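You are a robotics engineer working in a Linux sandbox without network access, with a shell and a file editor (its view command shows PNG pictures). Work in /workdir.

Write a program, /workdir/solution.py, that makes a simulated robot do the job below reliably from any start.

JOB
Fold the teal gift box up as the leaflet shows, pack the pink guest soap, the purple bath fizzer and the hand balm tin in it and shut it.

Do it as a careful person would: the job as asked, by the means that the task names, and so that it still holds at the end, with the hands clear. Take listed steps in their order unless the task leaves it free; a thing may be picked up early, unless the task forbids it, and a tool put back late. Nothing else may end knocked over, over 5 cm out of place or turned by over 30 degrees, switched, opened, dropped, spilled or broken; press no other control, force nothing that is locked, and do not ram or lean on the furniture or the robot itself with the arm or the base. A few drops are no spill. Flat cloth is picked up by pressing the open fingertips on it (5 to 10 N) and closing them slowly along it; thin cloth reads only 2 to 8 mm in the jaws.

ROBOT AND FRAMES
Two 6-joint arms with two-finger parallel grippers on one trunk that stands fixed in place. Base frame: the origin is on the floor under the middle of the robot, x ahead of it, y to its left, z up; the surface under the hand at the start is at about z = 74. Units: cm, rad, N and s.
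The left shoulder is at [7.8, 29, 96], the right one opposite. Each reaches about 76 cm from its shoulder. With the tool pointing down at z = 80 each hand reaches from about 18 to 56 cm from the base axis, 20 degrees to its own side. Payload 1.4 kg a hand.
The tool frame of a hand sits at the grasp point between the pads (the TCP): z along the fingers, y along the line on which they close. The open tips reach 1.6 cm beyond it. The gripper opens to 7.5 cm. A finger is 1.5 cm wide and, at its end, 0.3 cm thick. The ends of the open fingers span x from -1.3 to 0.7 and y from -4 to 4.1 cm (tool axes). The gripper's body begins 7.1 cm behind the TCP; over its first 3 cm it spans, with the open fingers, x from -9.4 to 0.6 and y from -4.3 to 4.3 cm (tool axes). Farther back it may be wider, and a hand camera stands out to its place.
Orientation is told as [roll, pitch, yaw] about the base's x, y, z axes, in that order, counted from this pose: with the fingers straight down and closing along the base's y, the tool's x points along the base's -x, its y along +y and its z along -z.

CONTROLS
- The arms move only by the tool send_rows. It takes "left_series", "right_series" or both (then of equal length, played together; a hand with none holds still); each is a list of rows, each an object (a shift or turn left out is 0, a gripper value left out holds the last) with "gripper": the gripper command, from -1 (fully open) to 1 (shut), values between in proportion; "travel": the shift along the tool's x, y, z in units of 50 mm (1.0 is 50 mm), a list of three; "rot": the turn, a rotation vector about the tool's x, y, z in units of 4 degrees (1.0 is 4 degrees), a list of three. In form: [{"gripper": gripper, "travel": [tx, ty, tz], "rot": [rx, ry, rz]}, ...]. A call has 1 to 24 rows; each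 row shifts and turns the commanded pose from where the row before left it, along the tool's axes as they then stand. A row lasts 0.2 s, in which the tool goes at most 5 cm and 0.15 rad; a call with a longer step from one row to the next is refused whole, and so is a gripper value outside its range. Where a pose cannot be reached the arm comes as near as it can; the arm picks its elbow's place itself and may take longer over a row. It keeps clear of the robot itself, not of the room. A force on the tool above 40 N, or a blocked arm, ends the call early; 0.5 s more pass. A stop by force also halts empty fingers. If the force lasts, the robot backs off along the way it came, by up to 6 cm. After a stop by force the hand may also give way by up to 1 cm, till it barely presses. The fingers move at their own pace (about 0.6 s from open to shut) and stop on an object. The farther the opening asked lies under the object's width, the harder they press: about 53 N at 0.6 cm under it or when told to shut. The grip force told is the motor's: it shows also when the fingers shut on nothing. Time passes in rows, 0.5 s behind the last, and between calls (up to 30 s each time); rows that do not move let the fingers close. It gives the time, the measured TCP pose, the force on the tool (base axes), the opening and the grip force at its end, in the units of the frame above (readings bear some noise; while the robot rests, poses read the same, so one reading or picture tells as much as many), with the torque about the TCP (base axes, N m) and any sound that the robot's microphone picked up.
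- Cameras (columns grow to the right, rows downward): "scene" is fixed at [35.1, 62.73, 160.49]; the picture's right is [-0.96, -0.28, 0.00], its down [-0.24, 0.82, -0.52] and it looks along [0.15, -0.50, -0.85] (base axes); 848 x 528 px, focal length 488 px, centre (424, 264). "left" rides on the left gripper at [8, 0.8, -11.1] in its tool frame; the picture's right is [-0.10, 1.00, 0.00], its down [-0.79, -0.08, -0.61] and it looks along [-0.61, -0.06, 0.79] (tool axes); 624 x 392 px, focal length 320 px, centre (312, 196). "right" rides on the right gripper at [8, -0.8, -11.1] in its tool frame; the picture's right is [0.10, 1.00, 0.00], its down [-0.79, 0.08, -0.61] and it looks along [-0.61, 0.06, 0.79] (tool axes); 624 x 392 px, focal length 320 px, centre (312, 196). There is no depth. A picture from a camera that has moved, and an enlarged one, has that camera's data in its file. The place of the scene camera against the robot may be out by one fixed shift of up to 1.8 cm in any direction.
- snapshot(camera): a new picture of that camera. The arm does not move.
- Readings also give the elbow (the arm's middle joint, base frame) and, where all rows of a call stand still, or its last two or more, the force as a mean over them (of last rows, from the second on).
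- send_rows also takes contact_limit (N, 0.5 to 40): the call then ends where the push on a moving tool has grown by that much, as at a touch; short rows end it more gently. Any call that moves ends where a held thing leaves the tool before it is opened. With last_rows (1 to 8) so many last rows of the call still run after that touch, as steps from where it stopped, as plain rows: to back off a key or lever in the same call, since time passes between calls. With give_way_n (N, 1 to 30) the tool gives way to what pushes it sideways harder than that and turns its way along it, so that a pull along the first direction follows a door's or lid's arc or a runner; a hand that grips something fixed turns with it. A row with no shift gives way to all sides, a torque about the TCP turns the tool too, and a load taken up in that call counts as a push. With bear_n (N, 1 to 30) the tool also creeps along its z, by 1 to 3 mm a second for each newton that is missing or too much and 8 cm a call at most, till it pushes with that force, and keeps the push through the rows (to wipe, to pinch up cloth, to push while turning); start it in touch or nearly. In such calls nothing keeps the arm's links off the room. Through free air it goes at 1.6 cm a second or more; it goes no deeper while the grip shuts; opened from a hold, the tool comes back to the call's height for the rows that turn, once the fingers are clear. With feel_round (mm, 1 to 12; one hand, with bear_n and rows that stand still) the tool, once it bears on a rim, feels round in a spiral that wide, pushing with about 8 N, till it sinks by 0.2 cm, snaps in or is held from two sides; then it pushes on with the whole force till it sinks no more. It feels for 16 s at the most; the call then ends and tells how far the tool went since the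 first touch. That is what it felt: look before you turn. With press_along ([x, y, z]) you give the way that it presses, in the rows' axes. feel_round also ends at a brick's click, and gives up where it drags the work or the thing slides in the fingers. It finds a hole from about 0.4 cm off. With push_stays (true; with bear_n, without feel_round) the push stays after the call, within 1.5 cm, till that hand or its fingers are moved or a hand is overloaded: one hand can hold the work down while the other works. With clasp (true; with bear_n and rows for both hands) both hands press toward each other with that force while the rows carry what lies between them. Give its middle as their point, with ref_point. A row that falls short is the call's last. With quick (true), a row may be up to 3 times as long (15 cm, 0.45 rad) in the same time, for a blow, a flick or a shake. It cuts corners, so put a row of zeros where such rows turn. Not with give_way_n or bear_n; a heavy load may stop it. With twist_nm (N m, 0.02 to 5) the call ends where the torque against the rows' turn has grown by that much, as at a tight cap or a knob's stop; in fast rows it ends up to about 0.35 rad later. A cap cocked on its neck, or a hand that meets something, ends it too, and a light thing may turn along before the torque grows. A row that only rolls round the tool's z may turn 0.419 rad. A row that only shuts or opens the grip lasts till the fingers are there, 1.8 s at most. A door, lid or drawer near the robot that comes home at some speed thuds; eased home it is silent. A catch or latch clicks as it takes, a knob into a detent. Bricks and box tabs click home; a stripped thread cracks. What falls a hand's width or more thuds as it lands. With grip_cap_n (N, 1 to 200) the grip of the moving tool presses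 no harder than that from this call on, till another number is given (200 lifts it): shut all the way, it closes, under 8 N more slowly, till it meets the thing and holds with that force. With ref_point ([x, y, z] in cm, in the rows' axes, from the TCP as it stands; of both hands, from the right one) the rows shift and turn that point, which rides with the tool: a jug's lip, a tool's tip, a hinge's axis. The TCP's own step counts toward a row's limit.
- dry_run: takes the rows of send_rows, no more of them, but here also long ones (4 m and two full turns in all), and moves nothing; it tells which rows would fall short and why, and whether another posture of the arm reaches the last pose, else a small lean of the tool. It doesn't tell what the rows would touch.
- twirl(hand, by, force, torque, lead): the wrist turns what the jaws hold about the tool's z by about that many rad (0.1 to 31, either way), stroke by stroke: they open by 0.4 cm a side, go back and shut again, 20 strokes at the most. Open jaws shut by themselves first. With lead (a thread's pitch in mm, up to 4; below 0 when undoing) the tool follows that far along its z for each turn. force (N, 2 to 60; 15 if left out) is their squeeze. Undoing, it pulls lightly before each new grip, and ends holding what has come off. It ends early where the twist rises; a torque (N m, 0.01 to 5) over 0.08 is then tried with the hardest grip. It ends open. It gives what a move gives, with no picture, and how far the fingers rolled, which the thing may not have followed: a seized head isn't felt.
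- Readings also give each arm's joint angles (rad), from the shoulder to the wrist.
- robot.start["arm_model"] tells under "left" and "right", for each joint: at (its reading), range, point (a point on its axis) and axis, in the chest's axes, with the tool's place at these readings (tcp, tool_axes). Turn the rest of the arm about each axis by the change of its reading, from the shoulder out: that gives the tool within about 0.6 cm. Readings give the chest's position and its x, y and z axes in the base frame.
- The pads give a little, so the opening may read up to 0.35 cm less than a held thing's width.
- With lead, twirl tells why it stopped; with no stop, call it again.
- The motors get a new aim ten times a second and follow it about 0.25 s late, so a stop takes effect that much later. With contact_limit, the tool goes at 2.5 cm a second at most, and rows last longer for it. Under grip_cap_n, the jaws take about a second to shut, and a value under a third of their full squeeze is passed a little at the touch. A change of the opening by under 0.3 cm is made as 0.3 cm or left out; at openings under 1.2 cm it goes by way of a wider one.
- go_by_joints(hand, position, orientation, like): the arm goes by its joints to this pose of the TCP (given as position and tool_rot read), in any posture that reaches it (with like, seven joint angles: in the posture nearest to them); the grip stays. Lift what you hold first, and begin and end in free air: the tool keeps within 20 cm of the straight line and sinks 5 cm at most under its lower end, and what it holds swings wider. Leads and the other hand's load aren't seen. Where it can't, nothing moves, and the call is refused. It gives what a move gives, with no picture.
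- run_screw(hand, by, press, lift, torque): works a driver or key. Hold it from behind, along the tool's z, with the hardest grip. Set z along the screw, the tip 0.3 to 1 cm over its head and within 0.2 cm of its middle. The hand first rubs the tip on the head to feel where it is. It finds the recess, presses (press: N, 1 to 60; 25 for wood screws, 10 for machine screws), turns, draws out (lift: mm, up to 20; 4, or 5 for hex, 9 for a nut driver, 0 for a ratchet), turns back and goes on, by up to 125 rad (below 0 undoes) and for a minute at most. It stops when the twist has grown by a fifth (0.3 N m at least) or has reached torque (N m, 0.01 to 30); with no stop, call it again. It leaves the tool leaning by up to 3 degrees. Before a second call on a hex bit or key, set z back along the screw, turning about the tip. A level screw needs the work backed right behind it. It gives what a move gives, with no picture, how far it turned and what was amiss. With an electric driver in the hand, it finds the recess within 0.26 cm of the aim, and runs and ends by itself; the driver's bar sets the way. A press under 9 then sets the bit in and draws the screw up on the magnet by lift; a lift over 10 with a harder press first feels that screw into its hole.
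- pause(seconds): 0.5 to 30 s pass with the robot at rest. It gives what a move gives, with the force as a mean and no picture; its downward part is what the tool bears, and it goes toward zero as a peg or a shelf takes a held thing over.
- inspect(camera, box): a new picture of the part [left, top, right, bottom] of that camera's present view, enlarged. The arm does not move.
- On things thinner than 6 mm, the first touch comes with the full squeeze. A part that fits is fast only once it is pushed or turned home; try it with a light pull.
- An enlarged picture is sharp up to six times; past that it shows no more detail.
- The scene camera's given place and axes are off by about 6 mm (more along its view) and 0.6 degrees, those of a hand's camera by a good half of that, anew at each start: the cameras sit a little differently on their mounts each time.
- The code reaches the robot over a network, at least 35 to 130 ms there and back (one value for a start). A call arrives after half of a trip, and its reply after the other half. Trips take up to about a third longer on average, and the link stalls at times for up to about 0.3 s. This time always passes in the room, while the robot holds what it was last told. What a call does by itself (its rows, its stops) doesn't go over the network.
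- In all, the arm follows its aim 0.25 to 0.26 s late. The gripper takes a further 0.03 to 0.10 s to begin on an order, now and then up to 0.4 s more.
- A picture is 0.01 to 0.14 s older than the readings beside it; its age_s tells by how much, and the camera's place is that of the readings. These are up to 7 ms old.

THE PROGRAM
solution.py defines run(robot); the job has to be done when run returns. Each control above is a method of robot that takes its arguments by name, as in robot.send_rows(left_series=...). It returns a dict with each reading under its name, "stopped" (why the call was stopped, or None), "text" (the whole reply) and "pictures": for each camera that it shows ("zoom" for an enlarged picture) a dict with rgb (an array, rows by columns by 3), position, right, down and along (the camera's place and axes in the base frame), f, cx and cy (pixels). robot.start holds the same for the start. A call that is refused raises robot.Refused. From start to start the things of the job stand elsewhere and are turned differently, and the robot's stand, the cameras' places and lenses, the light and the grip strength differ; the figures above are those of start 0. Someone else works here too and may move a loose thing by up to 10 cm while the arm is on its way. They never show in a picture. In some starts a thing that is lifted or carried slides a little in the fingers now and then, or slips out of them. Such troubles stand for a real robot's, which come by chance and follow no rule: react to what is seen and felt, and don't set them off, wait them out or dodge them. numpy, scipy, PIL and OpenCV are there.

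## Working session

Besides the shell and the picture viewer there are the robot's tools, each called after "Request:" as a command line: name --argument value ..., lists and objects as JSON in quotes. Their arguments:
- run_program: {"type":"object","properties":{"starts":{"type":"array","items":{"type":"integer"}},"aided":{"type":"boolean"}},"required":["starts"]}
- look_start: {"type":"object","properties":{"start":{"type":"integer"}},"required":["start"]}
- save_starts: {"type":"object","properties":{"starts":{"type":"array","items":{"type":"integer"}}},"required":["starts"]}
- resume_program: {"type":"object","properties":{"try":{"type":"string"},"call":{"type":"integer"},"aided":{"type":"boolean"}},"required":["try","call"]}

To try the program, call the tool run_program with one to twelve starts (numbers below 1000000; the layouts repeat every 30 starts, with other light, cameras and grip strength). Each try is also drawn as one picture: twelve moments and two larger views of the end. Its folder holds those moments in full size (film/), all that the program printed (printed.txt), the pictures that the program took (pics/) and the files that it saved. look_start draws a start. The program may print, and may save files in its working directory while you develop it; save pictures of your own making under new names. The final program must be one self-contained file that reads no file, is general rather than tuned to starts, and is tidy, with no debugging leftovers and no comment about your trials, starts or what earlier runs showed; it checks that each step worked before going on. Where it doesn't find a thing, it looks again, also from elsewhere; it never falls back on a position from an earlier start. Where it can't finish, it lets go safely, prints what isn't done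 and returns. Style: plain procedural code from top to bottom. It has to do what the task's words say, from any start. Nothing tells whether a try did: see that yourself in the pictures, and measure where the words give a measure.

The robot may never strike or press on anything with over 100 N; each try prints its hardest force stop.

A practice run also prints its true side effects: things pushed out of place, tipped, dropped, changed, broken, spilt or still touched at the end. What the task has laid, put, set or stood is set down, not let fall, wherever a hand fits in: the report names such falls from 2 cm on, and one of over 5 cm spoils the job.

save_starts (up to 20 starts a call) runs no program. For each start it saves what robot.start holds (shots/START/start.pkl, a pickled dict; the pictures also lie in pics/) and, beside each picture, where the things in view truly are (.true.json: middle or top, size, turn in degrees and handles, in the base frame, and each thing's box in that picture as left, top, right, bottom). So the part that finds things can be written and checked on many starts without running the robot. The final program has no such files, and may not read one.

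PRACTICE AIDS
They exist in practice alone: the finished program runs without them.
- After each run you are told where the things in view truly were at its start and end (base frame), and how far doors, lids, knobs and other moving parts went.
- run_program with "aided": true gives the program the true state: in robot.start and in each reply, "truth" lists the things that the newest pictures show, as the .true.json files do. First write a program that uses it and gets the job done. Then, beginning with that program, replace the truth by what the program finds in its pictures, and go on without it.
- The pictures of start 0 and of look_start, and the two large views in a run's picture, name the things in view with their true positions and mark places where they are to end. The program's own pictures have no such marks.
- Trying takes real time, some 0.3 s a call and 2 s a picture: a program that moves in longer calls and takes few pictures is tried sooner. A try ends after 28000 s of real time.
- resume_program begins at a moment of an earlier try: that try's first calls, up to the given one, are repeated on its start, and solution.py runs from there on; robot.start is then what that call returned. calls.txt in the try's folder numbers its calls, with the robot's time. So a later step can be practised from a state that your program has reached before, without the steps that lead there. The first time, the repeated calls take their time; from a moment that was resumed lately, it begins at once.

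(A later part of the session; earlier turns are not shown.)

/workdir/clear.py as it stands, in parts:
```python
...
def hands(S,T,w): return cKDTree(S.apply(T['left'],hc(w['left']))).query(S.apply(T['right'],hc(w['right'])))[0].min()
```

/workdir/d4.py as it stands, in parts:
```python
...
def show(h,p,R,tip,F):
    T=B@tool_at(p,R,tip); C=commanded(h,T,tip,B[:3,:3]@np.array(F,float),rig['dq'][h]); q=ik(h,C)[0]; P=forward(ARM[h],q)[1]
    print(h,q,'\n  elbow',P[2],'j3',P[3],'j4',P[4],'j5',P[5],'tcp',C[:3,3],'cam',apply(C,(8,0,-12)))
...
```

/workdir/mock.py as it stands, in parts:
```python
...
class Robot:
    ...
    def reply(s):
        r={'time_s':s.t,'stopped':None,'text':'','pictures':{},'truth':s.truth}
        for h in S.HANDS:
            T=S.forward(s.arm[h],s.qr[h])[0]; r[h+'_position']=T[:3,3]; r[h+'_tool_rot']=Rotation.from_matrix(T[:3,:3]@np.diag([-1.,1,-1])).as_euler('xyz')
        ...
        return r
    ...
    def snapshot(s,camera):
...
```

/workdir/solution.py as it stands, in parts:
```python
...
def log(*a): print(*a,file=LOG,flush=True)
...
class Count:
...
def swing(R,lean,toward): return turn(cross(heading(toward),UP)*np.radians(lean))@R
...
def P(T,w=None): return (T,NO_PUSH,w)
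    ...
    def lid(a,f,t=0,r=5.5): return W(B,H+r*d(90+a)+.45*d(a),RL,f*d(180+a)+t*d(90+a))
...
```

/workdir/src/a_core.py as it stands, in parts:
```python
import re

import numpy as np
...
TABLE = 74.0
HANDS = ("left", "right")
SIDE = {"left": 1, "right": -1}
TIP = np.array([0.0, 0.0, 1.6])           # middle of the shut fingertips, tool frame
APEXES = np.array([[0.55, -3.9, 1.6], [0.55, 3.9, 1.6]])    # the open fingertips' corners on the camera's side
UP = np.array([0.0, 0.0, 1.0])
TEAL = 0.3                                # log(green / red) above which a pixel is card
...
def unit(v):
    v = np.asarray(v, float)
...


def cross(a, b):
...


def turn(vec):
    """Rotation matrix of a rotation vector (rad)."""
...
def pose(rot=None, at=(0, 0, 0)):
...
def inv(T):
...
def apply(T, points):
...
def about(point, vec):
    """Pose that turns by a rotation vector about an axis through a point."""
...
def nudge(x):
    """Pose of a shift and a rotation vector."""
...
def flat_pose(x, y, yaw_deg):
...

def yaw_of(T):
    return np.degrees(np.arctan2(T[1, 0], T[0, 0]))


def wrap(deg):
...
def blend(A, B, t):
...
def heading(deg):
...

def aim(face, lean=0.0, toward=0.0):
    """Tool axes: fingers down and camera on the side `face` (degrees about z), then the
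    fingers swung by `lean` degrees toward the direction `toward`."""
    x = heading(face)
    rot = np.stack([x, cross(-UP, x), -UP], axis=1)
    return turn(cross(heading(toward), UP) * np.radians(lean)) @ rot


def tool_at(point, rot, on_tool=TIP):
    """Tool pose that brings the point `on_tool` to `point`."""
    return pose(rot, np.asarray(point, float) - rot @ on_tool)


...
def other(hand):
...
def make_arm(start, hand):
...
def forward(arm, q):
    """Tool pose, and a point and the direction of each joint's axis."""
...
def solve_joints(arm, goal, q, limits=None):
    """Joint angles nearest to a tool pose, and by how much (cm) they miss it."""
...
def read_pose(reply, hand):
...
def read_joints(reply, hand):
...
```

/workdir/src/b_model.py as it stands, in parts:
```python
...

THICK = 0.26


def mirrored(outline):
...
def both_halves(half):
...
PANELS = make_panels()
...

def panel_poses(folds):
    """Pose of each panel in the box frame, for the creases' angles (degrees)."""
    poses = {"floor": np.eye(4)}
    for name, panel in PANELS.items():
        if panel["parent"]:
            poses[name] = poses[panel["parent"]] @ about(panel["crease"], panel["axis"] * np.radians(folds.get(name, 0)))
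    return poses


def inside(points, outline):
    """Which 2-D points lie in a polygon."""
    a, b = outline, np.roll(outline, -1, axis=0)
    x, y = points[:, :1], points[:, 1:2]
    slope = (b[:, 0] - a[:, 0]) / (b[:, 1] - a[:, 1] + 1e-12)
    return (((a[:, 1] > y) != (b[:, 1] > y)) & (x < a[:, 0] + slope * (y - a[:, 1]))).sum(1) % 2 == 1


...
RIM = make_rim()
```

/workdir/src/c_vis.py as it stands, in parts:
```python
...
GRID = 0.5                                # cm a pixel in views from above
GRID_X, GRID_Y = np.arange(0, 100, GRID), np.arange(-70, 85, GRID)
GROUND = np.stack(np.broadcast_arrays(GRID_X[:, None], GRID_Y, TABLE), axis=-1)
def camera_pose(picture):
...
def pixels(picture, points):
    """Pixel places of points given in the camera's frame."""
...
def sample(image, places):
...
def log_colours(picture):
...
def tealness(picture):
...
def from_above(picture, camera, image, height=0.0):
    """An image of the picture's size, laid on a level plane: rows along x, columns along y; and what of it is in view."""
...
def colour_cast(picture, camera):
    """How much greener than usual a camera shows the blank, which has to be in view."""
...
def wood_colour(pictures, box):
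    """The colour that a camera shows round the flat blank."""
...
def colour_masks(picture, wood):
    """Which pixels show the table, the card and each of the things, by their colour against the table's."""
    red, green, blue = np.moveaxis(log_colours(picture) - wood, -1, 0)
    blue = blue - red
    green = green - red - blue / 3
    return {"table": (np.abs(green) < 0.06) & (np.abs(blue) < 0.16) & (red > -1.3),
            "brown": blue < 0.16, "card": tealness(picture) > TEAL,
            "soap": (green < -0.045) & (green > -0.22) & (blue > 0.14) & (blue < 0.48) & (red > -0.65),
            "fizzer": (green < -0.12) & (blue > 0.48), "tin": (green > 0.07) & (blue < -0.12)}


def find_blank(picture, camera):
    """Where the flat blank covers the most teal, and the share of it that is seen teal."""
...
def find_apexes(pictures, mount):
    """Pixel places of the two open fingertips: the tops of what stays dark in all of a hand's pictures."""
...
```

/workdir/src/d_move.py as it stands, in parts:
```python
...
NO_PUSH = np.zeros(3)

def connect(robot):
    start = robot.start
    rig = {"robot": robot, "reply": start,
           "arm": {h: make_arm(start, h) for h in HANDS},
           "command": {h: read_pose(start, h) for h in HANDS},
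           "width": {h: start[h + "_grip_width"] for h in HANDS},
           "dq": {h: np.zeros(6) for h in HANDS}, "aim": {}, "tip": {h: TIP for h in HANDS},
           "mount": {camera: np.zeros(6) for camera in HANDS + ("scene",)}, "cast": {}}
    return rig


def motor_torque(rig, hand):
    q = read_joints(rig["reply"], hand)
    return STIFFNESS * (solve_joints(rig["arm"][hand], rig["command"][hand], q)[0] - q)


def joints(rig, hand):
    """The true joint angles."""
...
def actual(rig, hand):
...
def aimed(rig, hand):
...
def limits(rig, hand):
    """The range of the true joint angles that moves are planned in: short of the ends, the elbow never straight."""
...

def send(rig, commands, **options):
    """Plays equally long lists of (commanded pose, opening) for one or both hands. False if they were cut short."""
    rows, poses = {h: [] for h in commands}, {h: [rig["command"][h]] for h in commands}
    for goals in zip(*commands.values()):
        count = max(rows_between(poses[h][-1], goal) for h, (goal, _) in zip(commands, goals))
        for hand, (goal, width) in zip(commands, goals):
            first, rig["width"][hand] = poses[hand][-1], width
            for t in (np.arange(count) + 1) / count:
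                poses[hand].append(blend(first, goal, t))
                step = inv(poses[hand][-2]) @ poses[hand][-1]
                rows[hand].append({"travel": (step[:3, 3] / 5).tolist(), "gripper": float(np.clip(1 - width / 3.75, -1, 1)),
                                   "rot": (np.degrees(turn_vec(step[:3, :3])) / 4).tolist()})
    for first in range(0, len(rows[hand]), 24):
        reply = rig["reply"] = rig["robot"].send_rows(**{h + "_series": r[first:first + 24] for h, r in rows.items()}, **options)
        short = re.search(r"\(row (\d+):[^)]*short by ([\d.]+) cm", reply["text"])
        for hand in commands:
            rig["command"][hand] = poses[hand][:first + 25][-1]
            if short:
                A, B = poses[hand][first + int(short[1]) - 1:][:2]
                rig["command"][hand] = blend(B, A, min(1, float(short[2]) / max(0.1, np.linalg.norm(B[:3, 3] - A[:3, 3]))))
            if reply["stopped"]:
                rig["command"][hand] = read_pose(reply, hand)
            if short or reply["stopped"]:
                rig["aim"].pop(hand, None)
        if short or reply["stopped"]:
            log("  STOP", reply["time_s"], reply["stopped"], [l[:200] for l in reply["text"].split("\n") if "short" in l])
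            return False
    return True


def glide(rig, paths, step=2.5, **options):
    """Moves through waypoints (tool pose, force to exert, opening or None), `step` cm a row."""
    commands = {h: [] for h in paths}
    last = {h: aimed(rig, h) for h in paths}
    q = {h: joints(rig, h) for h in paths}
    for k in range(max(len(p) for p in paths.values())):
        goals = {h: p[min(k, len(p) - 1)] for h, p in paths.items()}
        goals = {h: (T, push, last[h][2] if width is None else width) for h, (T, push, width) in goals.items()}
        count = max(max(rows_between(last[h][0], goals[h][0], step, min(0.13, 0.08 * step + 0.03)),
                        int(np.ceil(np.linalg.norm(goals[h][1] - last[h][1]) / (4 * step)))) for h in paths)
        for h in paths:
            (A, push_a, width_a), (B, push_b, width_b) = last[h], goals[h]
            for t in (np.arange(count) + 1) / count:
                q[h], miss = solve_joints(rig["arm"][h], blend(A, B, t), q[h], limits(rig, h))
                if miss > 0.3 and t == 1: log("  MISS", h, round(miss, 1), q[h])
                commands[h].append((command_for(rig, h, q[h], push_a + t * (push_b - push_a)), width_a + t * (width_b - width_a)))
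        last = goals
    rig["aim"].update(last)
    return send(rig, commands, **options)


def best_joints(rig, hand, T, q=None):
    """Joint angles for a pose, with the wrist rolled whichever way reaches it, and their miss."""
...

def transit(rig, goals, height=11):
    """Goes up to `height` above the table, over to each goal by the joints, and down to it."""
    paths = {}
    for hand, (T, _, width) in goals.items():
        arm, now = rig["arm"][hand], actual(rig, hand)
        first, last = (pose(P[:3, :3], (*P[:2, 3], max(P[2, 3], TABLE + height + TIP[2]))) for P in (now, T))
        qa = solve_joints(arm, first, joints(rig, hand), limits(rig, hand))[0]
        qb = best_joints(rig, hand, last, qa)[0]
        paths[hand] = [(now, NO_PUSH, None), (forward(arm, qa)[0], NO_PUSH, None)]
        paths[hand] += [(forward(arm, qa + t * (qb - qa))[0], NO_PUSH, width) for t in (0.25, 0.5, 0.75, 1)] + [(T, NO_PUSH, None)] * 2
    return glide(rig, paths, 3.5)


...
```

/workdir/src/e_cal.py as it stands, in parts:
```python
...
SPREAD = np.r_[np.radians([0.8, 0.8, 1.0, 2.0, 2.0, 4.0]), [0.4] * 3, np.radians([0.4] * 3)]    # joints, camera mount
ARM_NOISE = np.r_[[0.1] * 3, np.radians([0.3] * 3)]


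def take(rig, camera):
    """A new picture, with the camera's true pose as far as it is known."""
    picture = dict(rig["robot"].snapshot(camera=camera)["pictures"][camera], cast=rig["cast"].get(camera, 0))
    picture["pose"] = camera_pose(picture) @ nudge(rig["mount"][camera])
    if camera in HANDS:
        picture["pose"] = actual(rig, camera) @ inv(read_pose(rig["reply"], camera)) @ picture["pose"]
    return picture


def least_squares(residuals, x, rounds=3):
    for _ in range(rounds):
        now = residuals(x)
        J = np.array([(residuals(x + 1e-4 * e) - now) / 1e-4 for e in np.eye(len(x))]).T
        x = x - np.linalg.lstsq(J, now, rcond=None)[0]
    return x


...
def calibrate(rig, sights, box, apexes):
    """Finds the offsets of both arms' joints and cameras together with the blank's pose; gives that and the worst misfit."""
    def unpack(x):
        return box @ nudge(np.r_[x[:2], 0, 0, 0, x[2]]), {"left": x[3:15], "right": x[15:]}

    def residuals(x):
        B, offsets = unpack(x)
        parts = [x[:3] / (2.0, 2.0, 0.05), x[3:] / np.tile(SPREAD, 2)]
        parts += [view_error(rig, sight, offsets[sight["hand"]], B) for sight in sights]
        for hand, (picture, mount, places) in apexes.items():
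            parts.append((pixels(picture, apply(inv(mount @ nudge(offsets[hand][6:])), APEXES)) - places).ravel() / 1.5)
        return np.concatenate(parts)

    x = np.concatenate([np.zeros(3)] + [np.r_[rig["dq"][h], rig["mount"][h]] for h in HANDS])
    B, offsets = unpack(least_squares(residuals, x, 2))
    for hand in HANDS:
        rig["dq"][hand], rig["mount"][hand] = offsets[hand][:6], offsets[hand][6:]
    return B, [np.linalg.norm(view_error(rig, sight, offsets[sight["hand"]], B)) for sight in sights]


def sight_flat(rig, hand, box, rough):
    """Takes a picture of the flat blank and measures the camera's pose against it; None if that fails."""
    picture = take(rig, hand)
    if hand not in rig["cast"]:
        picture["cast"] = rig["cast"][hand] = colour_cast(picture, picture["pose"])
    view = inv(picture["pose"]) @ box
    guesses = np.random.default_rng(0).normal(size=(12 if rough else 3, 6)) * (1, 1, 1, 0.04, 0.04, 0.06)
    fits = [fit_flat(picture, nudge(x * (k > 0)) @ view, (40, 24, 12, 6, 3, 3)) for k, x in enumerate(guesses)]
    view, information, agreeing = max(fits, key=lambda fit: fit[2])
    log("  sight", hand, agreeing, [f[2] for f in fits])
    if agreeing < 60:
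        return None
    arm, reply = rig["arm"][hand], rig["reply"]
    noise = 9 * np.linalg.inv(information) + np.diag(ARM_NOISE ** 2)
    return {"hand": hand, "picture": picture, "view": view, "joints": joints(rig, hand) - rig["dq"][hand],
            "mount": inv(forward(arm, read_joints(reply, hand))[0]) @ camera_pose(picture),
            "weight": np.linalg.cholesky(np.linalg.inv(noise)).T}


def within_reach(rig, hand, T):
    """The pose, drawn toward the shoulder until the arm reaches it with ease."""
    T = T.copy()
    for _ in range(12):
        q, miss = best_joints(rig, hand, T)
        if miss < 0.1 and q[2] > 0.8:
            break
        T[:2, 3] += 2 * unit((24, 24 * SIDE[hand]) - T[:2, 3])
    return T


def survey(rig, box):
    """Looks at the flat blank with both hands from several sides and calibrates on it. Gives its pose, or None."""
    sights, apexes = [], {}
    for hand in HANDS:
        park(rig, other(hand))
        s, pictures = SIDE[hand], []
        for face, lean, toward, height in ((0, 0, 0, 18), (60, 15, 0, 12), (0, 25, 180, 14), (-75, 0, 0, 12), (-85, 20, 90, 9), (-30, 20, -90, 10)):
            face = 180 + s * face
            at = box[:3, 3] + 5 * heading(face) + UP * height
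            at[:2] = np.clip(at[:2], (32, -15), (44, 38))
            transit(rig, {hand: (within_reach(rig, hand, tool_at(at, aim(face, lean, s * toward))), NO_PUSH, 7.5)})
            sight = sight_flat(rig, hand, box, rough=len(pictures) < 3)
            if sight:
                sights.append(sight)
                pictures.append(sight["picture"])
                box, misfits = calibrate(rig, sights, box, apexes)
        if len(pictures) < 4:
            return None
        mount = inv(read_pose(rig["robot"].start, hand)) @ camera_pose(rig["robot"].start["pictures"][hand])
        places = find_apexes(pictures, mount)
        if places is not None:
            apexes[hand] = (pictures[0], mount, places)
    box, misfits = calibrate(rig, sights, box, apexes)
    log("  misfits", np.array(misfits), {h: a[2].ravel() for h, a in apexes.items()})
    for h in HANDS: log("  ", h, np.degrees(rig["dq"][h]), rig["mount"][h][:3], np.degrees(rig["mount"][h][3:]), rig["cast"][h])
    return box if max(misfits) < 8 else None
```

View /workdir/a.png

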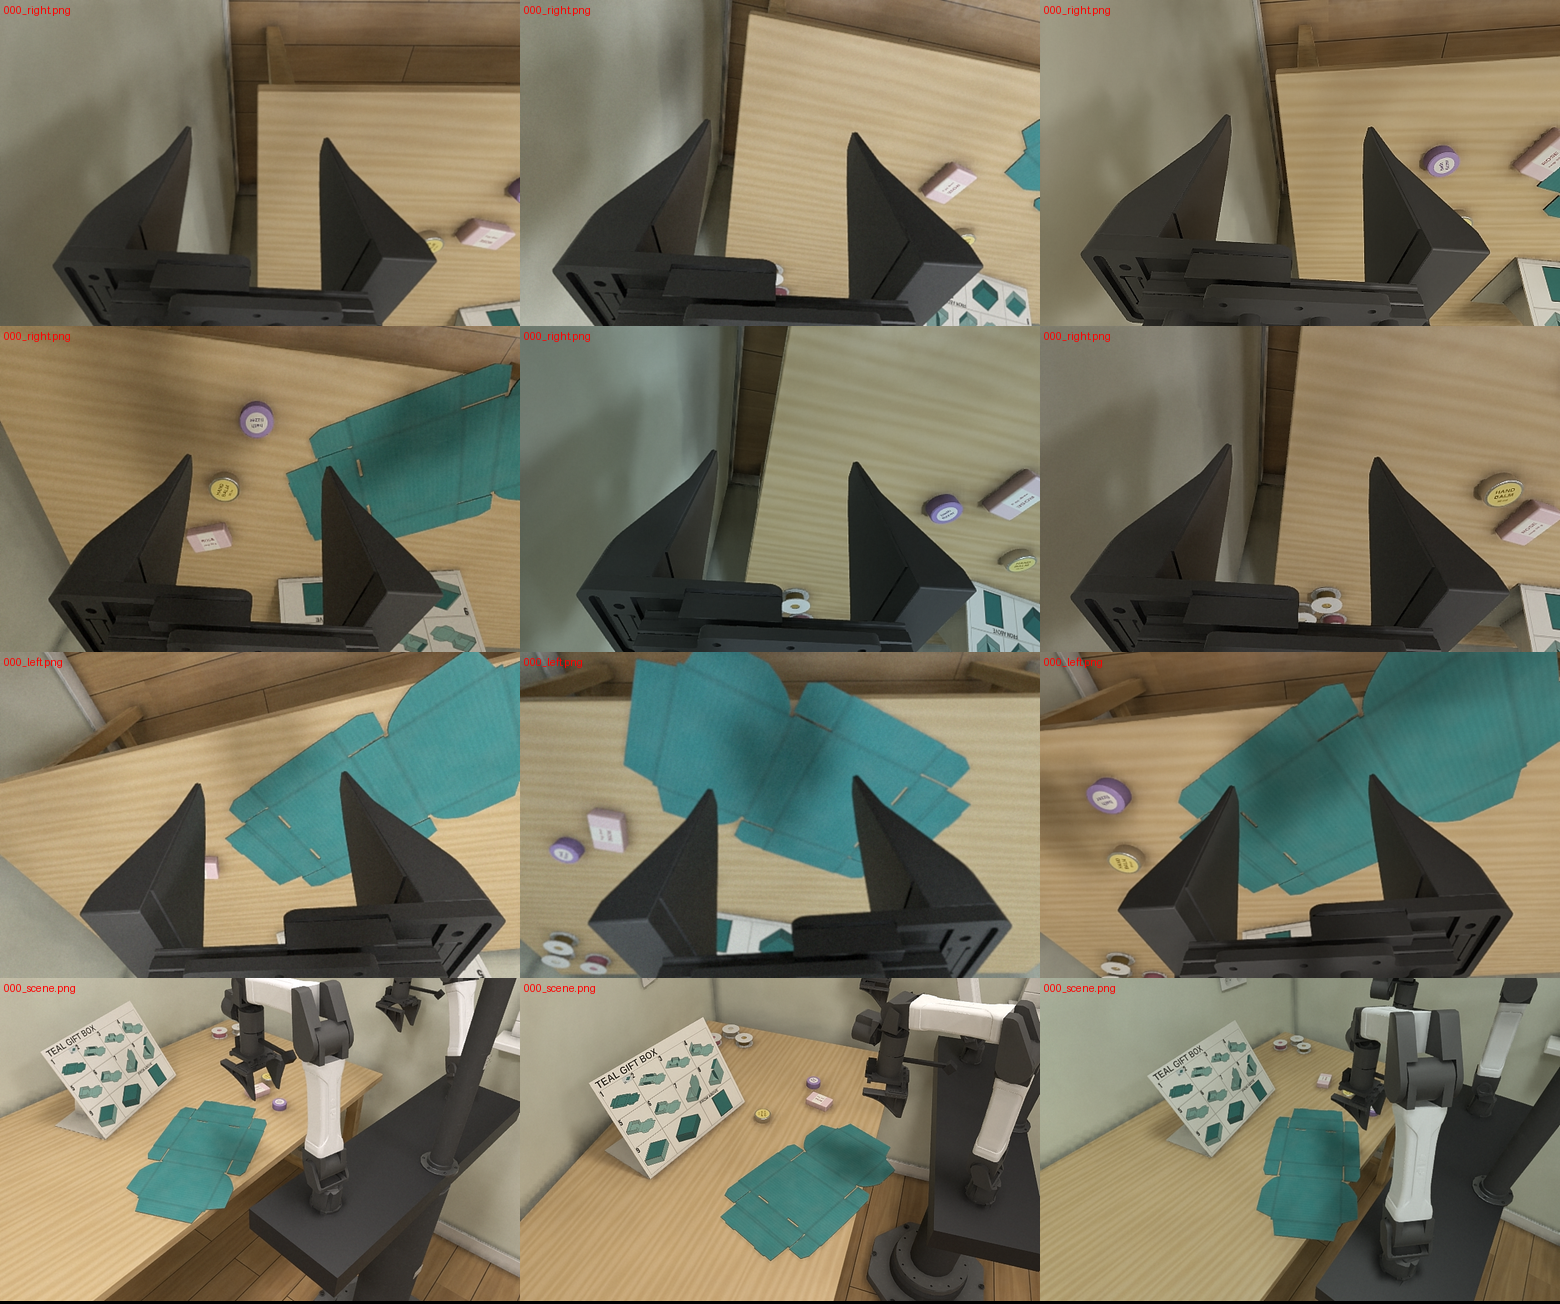

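```bash
cd /workdir; python3 - <<'E'
s=open('src/a_core.py').read()
s=s.replace('''import re
''','''"""Folds the teal gift box as its leaflet shows, packs the soap, the fizzer and the tin, and shuts it.

The arms are first calibrated on the flat blank. After each step a jointed model of the box is
fitted to both hand cameras' pictures, and the step is repeated if its creases aren't as they
should be. A RuntimeError stands for a step that went wrong. Units: cm, N, degrees.
"""
import re
''')
s=s.replace('''UP = np.array''','''SHOULDER = {hand: np.array([6.0, 30.0 * SIDE[hand]]) for hand in HANDS}
UP = np.array''')
s=s.replace('''def yaw_of(T):
    return np.degrees(np.arctan2(T[1, 0], T[0, 0]))
''','''def bearing(v):
    return np.degrees(np.arctan2(v[1], v[0]))


def yaw_of(T):
    return bearing(T[:, 0])
''')
i=s.index('def aim('); j=s.index('def tool_at')
s=s[:i]+'''def swing(rot, lean, toward):
    """Swings the fingers by `lean` degrees toward the direction `toward`."""
    return turn(cross(heading(toward), UP) * np.radians(lean)) @ rot


def aim(face, lean=0.0, toward=0.0):
    """Tool axes: fingers down and camera on the side `face` (degrees about z), then swung."""
    x = heading(face)
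    return swing(np.stack([x, cross(-UP, x), -UP], axis=1), lean, toward)


def low_corner(rot, aside=0.0):
    """The lowest corner of a fingertip that stands `aside` of the tool's middle, in the tool frame."""
    return np.array([-0.55 * np.sign(rot[2, 0]), aside, TIP[2]])


def backed(T, distance):
    return T @ pose(None, (0, 0, -distance))


def raised(T, height):
    return pose(None, (0, 0, height)) @ T


'''+s[j:]
open('src/a_core.py','w').write(s)

s=open('src/b_model.py').read()
i=s.index('def panel_poses'); j=s.index('def inside')
s=s[:i]+'''def hinge(name, angle):
    return about(PANELS[name]["crease"], PANELS[name]["axis"] * np.radians(angle))


def panel_poses(folds):
    """Pose of each panel in the box frame, for the creases' angles. Floor and back wall
    share a crease that stays on the table: both their angles count from the table."""
    poses = {"floor": hinge("back", -folds.get("floor", 0))}
    for name, panel in list(PANELS.items())[1:]:
        parent = np.eye(4) if name == "back" else poses[panel["parent"]]
        poses[name] = parent @ hinge(name, folds[name]) if folds.get(name) else parent
    return poses


def panel_corners(poses):
    return [p["outline"] @ T[:3, :2].T + T[:3, 2] * THICK / 2 + T[:3, 3] for p, T in zip(PANELS.values(), poses.values())]


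'''+s[j:]
s=s.replace('THICK = 0.26\n','THICK = 0.26\nMIDDLE = np.array([0.0, 5.6, 0.0])        # the blank\'s centre of mass\n')
open('src/b_model.py','w').write(s)

s=open('src/d_move.py').read()
i=s.index('def connect'); j=s.index('def motor_torque')
s=s[:i]+'''def connect(robot):
    """All that the program knows of the robot, the table, the box and the things to pack."""
    start = robot.start
    return {"robot": robot, "reply": start, "clicks": 0,
            "arm": {h: make_arm(start, h) for h in HANDS},
            "command": {h: read_pose(start, h) for h in HANDS},
            "width": {h: start[h + "_grip_width"] for h in HANDS},
            "aim": {}, "unsure": set(), "tip": {h: TIP for h in HANDS},
            "dq": {h: np.zeros(6) for h in HANDS}, "mount": {h: np.zeros(6) for h in HANDS},
            "cast": {}, "wood": {}, "folds": dict.fromkeys(PANELS, 0.0), "things": {}}


'''+s[j:]
s=s.replace(''' for one or both hands. False if they were cut short."""''',''' for one or both hands."""''')
i=s.index('            if short or reply["stopped"]:\n                rig["aim"]'); j=s.index('def glide')
s=s[:i]+'''        rig["clicks"] += sum(line.count("click") for line in re.findall(r"heard: (.*)", reply["text"]))
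        if short or reply["stopped"]:
            rig["unsure"] |= set(commands)
            rig["aim"].clear()
            raise RuntimeError(reply["stopped"] or "an arm fell short of its way")


'''+s[j:]
s=s.replace('''                q[h], miss = solve_joints(rig["arm"][h], blend(A, B, t), q[h], limits(rig, h))
                if miss > 0.3 and t == 1: log("  MISS", h, round(miss, 1), q[h])
''','''                q[h] = solve_joints(rig["arm"][h], blend(A, B, t), q[h], limits(rig, h))[0]
''').replace('    return send(rig, commands, **options)','    send(rig, commands, **options)')
i=s.index('def transit')
s=s[:i]+'''def reaches(rig, hand, T):
    q, miss = best_joints(rig, hand, T)
    return miss < 0.1 and q[2] > 0.7


def plain(T, width=None):
    return T, NO_PUSH, width


def transit(rig, goals):
    """Goes up till clear of the box, over to each goal by the joints, and down to it."""
    height = max(8, 3.5 + np.concatenate(panel_corners(panel_poses(rig["folds"])))[:, 2].max())
    paths = {}
    for hand, (T, _, width) in goals.items():
        arm, now = rig["arm"][hand], actual(rig, hand)
        first, last = (raised(P, max(0, TABLE + height + TIP[2] - P[2, 3])) for P in (now, T))
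        qa = solve_joints(arm, first, joints(rig, hand), limits(rig, hand))[0]
        qb = best_joints(rig, hand, last, qa)[0]
        paths[hand] = [plain(now), plain(forward(arm, qa)[0])]
        paths[hand] += [plain(forward(arm, qa + t * (qb - qa))[0], width) for t in (0.25, 0.5, 0.75, 1)] + [plain(T)] * 2
    glide(rig, paths, 3.5)


def make_room(rig, hand, y):
    """Parks the other hand, unless it is well clear of this one's work at y."""
    s = -SIDE[hand]
    if s * actual(rig, other(hand))[1, 3] < min(s * y + 24, 33):
        transit(rig, {other(hand): plain(tool_at((28, 35 * s, 94), aim(180 - 20 * s)))})


def grip(rig, hand, width, **options):
    """Moves the fingers alone, and gives the opening that they come to."""
    rig["aim"][hand] = (*aimed(rig, hand)[:2], width)
    send(rig, {hand: [(rig["command"][hand], width)]}, **options)
    return rig["reply"][hand + "_grip_width"]


def let_go(rig, hand, width=3.0):
    grip(rig, hand, width)
    glide(rig, {hand: [plain(backed(aimed(rig, hand)[0], 4))]}, 2)


def retreat(rig, hand, distance):
    now = actual(rig, hand)
    glide(rig, {hand: [plain(backed(now, 0.5)), plain(backed(now, distance))]})


def find_command(rig, hand):
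    """Finds the pose that the arm was last told, by letting it come to rest on it from two sides."""
    arm, width, rests = rig["arm"][hand], rig["width"][hand], []
    q = solve_joints(arm, rig["command"][hand], read_joints(rig["reply"], hand))[0]
    for offset in (0.04, -0.04):
        send(rig, {hand: [(forward(arm, q + offset)[0], width)] * 2 + [(forward(arm, q)[0], width)]})
        rests.append(read_pose(rig["reply"], hand))
    rig["command"][hand] = blend(*rests, 0.5)
    rig["aim"].pop(hand, None)
    rig["unsure"].discard(hand)


def stand_clear(rig):
    """After a mishap: both hands let go and draw back."""
    for hand in HANDS * 2:
        try:
            if actual(rig, hand)[2, 3] < TABLE + 8 or rig["reply"][hand + "_gripper_force"] > 3:
                grip(rig, hand, min(7.5, rig["reply"][hand + "_grip_width"] + 2))
                retreat(rig, hand, 7)
            if hand in rig["unsure"]:
                now = actual(rig, hand)
                glide(rig, {hand: [plain(blend(now, tool_at((30, 28 * SIDE[hand], 96), now[:3, :3]), 0.2))]})
                find_command(rig, hand)
        except RuntimeError as error:
            print(f"The {hand} hand was held up in drawing back: {error}")
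'''
open('src/d_move.py','w').write(s)

s=open('src/e_cal.py').read()
i=s.index('def take'); j=s.index('def least_squares')
s=s[:i]+'''def lookout(x, y):
    return plain(tool_at((x, y, 96), aim(180, 5, 180)), 7.5)


def take(rig, hand):
    """A new picture, with the camera's true pose as far as it is known."""
    picture = dict(rig["robot"].snapshot(camera=hand)["pictures"][hand], cast=rig["cast"].get(hand, 0), hand=hand)
    picture["pose"] = actual(rig, hand) @ inv(read_pose(rig["reply"], hand)) @ camera_pose(picture) @ nudge(rig["mount"][hand])
    return picture


'''+s[j:]
s=s.replace('''np.radians([0.3] * 3)]
''','''np.radians([0.3] * 3)]
HOME = {"left": (26, 22), "right": (26, -8)}              # where the hands look at the box from
''')
s=s.replace('''    log("  sight", hand, agreeing, [f[2] for f in fits])
''','')
s=s.replace('''        q, miss = best_joints(rig, hand, T)
        if miss < 0.1 and q[2] > 0.8:
''','''        if reaches(rig, hand, T):
''')
i=s.index('def survey')
s=s[:i]+'''def spot_blank(rig, attempt):
    """The blank's rough pose, from the scene camera and else from the hands."""
    picture = dict(rig["robot"].snapshot(camera="scene")["pictures"]["scene"])
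    picture["cast"] = colour_cast(picture, camera_pose(picture))
    finds = [find_blank(picture, camera_pose(picture))]
    if attempt or finds[0][1] < 0.5:
        for hand, y in (("left", 36), ("left", 20), ("right", 0), ("right", -20)):
            make_room(rig, hand, y)
            transit(rig, {hand: lookout(30, y)})
            picture = take(rig, hand)
            finds.append(find_blank(picture, picture["pose"]))
    box, share = max(finds[attempt % 2:], key=lambda find: find[1])
    if share < 0.35:
        raise RuntimeError("no flat blank in view")
    return box


def survey(rig, box):
    """Looks at the flat blank with both hands from several sides and calibrates on it. Gives the pictures."""
    sights, apexes = [], {}
    for hand in HANDS:
        s, pictures = SIDE[hand], []
        make_room(rig, hand, -40 * s)
        views = [lookout(*HOME[hand])]
        for face, lean, toward, height in ((0, 0, 0, 18), (60, 15, 0, 12), (0, 25, 180, 14),
                                           (-75, 0, 0, 12), (-85, 20, 90, 9), (-30, 20, -90, 10)):
            at = box[:3, 3] - 5 * heading(s * face) + UP * height
            at[:2] = np.clip(at[:2], (32, -15), (44, 28 + 10 * s))
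            views.insert(-1, plain(within_reach(rig, hand, tool_at(at, aim(180 + s * face, lean, s * toward))), 7.5))
        for view in views:
            transit(rig, {hand: view})
            sight = sight_flat(rig, hand, box, rough=len(pictures) < 3)
            if sight:
                sights.append(sight)
                pictures.append(sight["picture"])
                box, misfits = calibrate(rig, sights, box, apexes)
        if len(pictures) < 4:
            raise RuntimeError(f"the {hand} camera didn't make out the blank")
        rig["wood"][hand] = wood_colour(pictures, box)
        mount = inv(read_pose(rig["robot"].start, hand)) @ camera_pose(rig["robot"].start["pictures"][hand])
        places = find_apexes(pictures, mount)
        if places is not None:
            apexes[hand] = (pictures[0], mount, places)
    for _ in range(3):
        rig["box"], misfits = calibrate(rig, sights, box, apexes)
        if max(misfits) < 6:
            return [dict(sight["picture"], pose=rig["box"] @ inv(sight["view"])) for sight in sights]
        sights.pop(np.argmax(misfits))
    raise RuntimeError("the views of the blank disagree")
'''
s=s.replace("gives that and the worst misfit","gives that and the misfits")
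open('src/e_cal.py','w').write(s)
E
cat > src/f_look.py <<'E'


# ---------------------------------------------------------------- seeing the box

def climb(score, x, steps, halvings):
    """Changes one number at a time as long as the score rises, in ever smaller steps."""
    x, best = np.array(x, float), score(np.array(x, float))
    for level in range(halvings):
        for _ in range(8):
            before = best
            for move in np.diag(steps)[np.nonzero(steps)] / 2 ** level:
                for tried in (x + move, x - move):
                    value = score(tried)
                    if value > best:
                        x, best = tried, value
                        break
            if best == before:
                break
    return x, best


def silhouette(picture, polygons):
    """Mask of what polygons in the base frame cover in a picture."""
    mask = np.zeros(picture["rgb"].shape[:2], np.uint8)
    places = np.round(pixels(picture, apply(inv(picture["pose"]), np.concatenate(polygons))) * 16).astype(np.int32)
    for polygon in np.split(places, np.cumsum([len(p) for p in polygons])[:-1]):
        cv2.fillConvexPoly(mask, cv2.convexHull(polygon), 1, shift=4)
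    return mask


def card_evidence(rig, picture):
    """For each pixel a vote for or against card, and how much it looks like a cut edge amid card."""
    masks = colour_masks(picture, rig["wood"][picture["hand"]])
    ridge = cv2.morphologyEx(np.clip(tealness(picture), 0, 0.55), cv2.MORPH_BLACKHAT, np.ones((7, 7), np.uint8))
    return dict(picture, votes=masks["card"].astype(np.int8) - masks["brown"], ridge=cv2.GaussianBlur(ridge, (0, 0), 1.5))


def box_score(pictures, box, folds):
    poses = {name: box @ T for name, T in panel_poses(folds).items()}
    polygons = panel_corners(poses)
    cut = ~RIM["crease"]
    each = np.array(list(poses.values()))[RIM["panel"][cut]]
    rim = np.einsum("nij,nj->ni", each[:, :3, :3], RIM["at"][cut]) + each[:, :3, 3]
    rim = rim[(each[:, 2, :3] * RIM["out"][cut]).sum(1) > 0.3]
    score = 0.0
    for picture in pictures:
        score += cv2.sumElems(picture["votes"] * silhouette(picture, polygons).view(np.int8))[0]
        if len(rim):
            score += 50 * sample(picture["ridge"], pixels(picture, apply(inv(picture["pose"]), rim))).sum()
    return score


def fit_box(pictures, box, folds, names):
    """Fits the box's place and the named creases' angles. Gives the score, the place and all angles."""
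    def state(x):
        return box @ pose(None, (*x[:2], 0)) @ about(MIDDLE, UP * np.radians(x[2])), {**folds, **dict(zip(names, x[3:]))}

    def score(x):
        return box_score(pictures, *state(x)) - 0.3 * np.abs(x - first)[3:].sum() - 100 * np.maximum(lowest - x[3:], 0).sum()

    first = np.r_[0, 0, 0, [folds[name] for name in names]]
    lowest = np.array([-60 if "ear" in name else 0 for name in names])
    x, _ = climb(score, first, np.r_[2, 2, 6, np.zeros(len(names))], 4)
    for k, low in enumerate(lowest, 3):
        x = max([x] + [np.r_[x[:k], angle, x[k + 1:]] for angle in range(low, 130, 6)], key=score)
    x, best = climb(score, x, np.r_[0.4, 0.4, 1.2, np.full(len(names), 8)], 4)
    return best, *state(x)


def agreement(pictures, box, folds):
    """The share of the card, as seen or as modelled, on which the two agree."""
    polygons = [apply(box, corners) for corners in panel_corners(panel_poses(folds))]
    votes = np.array([picture["votes"] for picture in pictures])
    model = np.array([silhouette(picture, polygons) for picture in pictures]) > 0
    return (model & (votes > 0)).sum() / ((votes > 0).sum() + (model & (votes < 0)).sum() + 1)


def look(rig, expected):
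    """Finds the box's place and the angles of the creases in `expected`, which may as well be unchanged."""
    for attempt, (ahead, left) in enumerate(((0, 0), (8, 12), (8, -14))):
        transit(rig, {hand: lookout(x + ahead, y + left) for hand, (x, y) in HOME.items()})
        pictures = [card_evidence(rig, take(rig, hand)) for hand in HANDS]
        guesses = [(rig["box"], {**rig["folds"], **expected})] + [(rig["box"], rig["folds"])] * bool(expected)
        _, box, folds = max((fit_box(pictures, *guess, list(expected)) for guess in guesses), key=lambda fit: fit[0])
        if agreement(pictures, box, folds) < 0.8:
            turned = [box @ about(MIDDLE, UP * np.radians(angle)) for angle in (0, -40, 40)]
            _, box, folds = max((fit_box(pictures, B, folds, list(PANELS)) for B in turned), key=lambda fit: fit[0])
        if agreement(pictures, box, folds) >= 0.8 - 0.05 * attempt:
            rig["box"], rig["folds"] = box, folds
            return
    raise RuntimeError("the box can't be made out")


def carry_out(rig, what, work, goal, place=None):
    """Does a step and looks at the result, a few times if need be. The goal gives for some
    creases the least, the usual and the greatest angle; `place` first puts the box where it is needed."""
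    for _ in range(4):
        if place:
            place()
        try:
            work()
            trouble = None
        except RuntimeError as error:
            trouble = error
            stand_clear(rig)
        look(rig, {name: usual for name, (_, usual, _) in goal.items()})
        wrong = [f"{name} at {rig['folds'][name]:.0f} degrees" for name, (low, _, high) in goal.items()
                 if not low <= rig["folds"][name] <= high]
        if not trouble and not wrong:
            return
        print(f"Trouble with {what}: {trouble or ', '.join(wrong)}.")
    raise RuntimeError(f"{what} didn't work")
E
cat > src/g_table.py <<'E'


# ---------------------------------------------------------------- the table

HAND_POINTS = np.array([(9.7, y, z) for y in (-2.1, 2.1) for z in (-10.3, -13.8)]           # camera, body and wrist
                       + [(x, y, -7.1) for x in (-9.4, 0.6) for y in (-4.3, 4.3)] + [(-1, 0, -22), (-8, 0, -22)])


def on_grid(image, points):
    rows, columns = (np.clip(np.round((points[..., k] - axis[0]) / GRID).astype(int), 0, len(axis) - 1)
                     for k, axis in enumerate((GRID_X, GRID_Y)))
    return image[rows, columns]


def strongest_line(steps, angles, low, high):
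    """Direction of the normal, offset and strength of the line along which the steps add up the most."""
    lines = []
    for angle in angles:
        sums, bins = np.histogram(GROUND @ heading(angle), np.arange(low, high, GRID), weights=steps)
        sums = np.convolve(sums, (0.25, 0.5, 0.25), "same")
        lines.append((angle, bins[sums.argmax()] + GRID / 2, sums.max()))
    return max(lines, key=lambda line: line[2])


def map_table(rig, pictures):
    """Finds the table's near edge and right end, where bright wood begins, and the room that is free on it."""
    steps, views, free = np.zeros((2, *GROUND.shape[:2])), 0, np.zeros(GROUND.shape[:2], bool)
    for picture in pictures:
        wood = rig["wood"][picture["hand"]]
        masks = colour_masks(picture, wood)
        layers = np.dstack([log_colours(picture)[..., 1] - wood[1], masks["table"], masks["card"]]).astype(np.float32)
        layers, seen = from_above(picture, picture["pose"], layers)
        light, table, card = layers[..., 0], seen & (layers[..., 1] > 0.5), seen & (layers[..., 2] > 0)
        usable = cv2.erode((seen & ~card & (light > -1.6)).astype(np.uint8), np.ones((5, 5), np.uint8)) > 0
        for k in (0, 1):
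            rise = np.roll(light, -1, k) - np.roll(light, 1, k)
            steps[k] += np.clip(rise / 0.15 - 0.6, 0, 1) * (usable & np.roll(table & (light > -0.45), -2, k))
        views, free = views + usable, free | table | card
    steps /= np.sqrt(np.maximum(views, 2))
    angle, edge, strength = strongest_line(steps[0], np.arange(-16, 16, 0.5), 16, rig["box"][0, 3])
    if strength < 20:
        angle, edge = 0, 20
    _, end, strength = strongest_line(steps[1], [angle + 90], -62, -38)
    rig["edge"] = heading(angle), edge
    free = cv2.morphologyEx(free.astype(np.uint8), cv2.MORPH_CLOSE, cv2.getStructuringElement(cv2.MORPH_ELLIPSE, (19, 19)))
    free[on_table(rig, GROUND) < 28] = 1
    free[GROUND @ heading(angle + 90) < (end if strength > 12 else -44)] = 0
    rig["room"] = cv2.distanceTransform(free, cv2.DIST_L2, 5) * GRID


def on_table(rig, points):
    """How far points lie beyond the table's near edge."""
    return points @ rig["edge"][0] - rig["edge"][1]


def edge_at(rig, y):
    return -on_table(rig, np.array([0, y, 0])) / rig["edge"][0][0]


def fits(rig, hand, T):
    """Whether the arm reaches a pose, with the hand clear of the table, of what stands round, and of the robot's stand."""
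    points = apply(T, HAND_POINTS)
    low = points[points[:, 2] < 92]
    return (low[:, 2].min() > TABLE + 3 and low[:, 0].min() > 19.5 and on_grid(rig["room"], low).min() > 0
            and reaches(rig, hand, T))


def plan_stroke(rig, points, leans):
    """The hand and tool axes with which the shut fingertips can go along the points without digging in, or None."""
    for lean in leans:
        for hand in sorted(HANDS, key=lambda h: np.linalg.norm(points[:, :2].mean(0) - SHOULDER[h])):
            away = bearing(points[:, :2].mean(0) - SHOULDER[hand])
            if lean * (unit(points[-1] - points[0]) @ heading(away)) > 12:
                continue
            if np.linalg.norm(points[:, :2] - SHOULDER[hand], axis=1).max() > 54 + 0.35 * lean:
                continue
            for roll in (0, 50, -50, 90, -90):
                rot = aim(away + 180 + roll, lean, away)
                if all(fits(rig, hand, tool_at(p, rot)) for p in points[[0, len(points) // 2, -1]]):
                    return hand, rot
    return None


def stroke(rig, hand, rot, points, press, drag):
    """Sets the shut fingertips down on the first point and draws them along the others."""
    tip = rig["tip"][hand] = low_corner(rot)
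    make_room(rig, hand, SIDE[hand] * (SIDE[hand] * points[:, 1]).min())
    poses = [tool_at(p, rot, tip) for p in points]
    transit(rig, {hand: plain(raised(poses[0], 2), 0)})
    glide(rig, {hand: [plain(poses[0]), (poses[0], -press * UP, None)]
                + [(T, drag * unit(d) - press * UP, None) for T, d in zip(poses[1:], np.diff(points, axis=0))]}, 1.1)
    glide(rig, {hand: [plain(raised(actual(rig, hand), 1)), plain(raised(actual(rig, hand), 5))]})


# ---------------------------------------------------------------- pushing the flat blank about

def make_pushes():
    """Pushes on the blank's edges: the fingertip's way, and how the blank moves, both in the box frame."""
    edges = [((14.8, v), 0) for v in (-10.3, -5, 0, 5.6, 10.3)] + [((13.6, v), 0) for v in (20.5, 24.8)]
    edges += [((9.1, -17.3), -3), ((8.1, 31), 14), ((1.8, -19.3), -90), ((5.3, -19.6), -90), ((12, -13.85), -90),
              ((1.8, 33.25), 90), ((5.5, 33.25), 90), ((11.5, 27.2), 67)]
    ways, moves = [], []
    for (u, v), out in edges + [((-u, v), 180 - out) for (u, v), out in edges]:
        force, touch = -heading(out), np.array([u, v, 0]) + 0.5 * heading(out)
        spin = cross(touch - MIDDLE, force) / 15 ** 2 + 1e-6 * UP
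        pivot = MIDDLE + cross(spin, force) / (spin @ spin)
        spin /= np.linalg.norm(cross(spin, touch - pivot))
        for length in (2.5, 4.5, 7, 10, 14, 19):
            poses = [about(pivot, spin * s) for s in np.linspace(0, length, 5)]
            ways.append([touch - 2 * force] + [apply(T, touch) for T in poses])
            moves.append(poses[-1])
    return np.array(ways), np.array(moves)


PUSH_WAYS, PUSH_MOVES = make_pushes()


def misplacement(boxes, goal):
    """How far boxes are from a goal, in units of what will do."""
    off = inv(goal) @ boxes
    return np.sqrt((off[..., 0, 3] / 1.8) ** 2 + (off[..., 1, 3] / 4) ** 2
                   + (np.degrees(np.arctan2(off[..., 1, 0], off[..., 0, 0])) / 8) ** 2)


def rank_pushes(rig, goal):
    """The pushes that the blank allows now, by how good the best series of pushes is that begins with them."""
    outline = np.c_[RIM["at"][~RIM["crease"]][::8], np.ones((~RIM["crease"]).sum())[::8]]
    room = np.minimum(rig["room"], np.linalg.norm(GROUND[..., :2], axis=-1) - 10)
    for thing in rig["things"].values():
        room = np.minimum(room, np.linalg.norm(GROUND - thing[:3, 3], axis=-1) - 4.5)

    def hazard(boxes):
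        near = on_grid(room, np.einsum("nij,kj->nki", boxes, outline)).min(1)
        return np.maximum(2.5 - near, 0) + 2 * np.maximum(7 - on_table(rig, boxes[:, :3] @ np.r_[MIDDLE, 1]), 0)

    boxes, costs, firsts = rig["box"][None], np.zeros(1), None
    best = np.full(len(PUSH_MOVES), np.inf)
    for _ in range(7):
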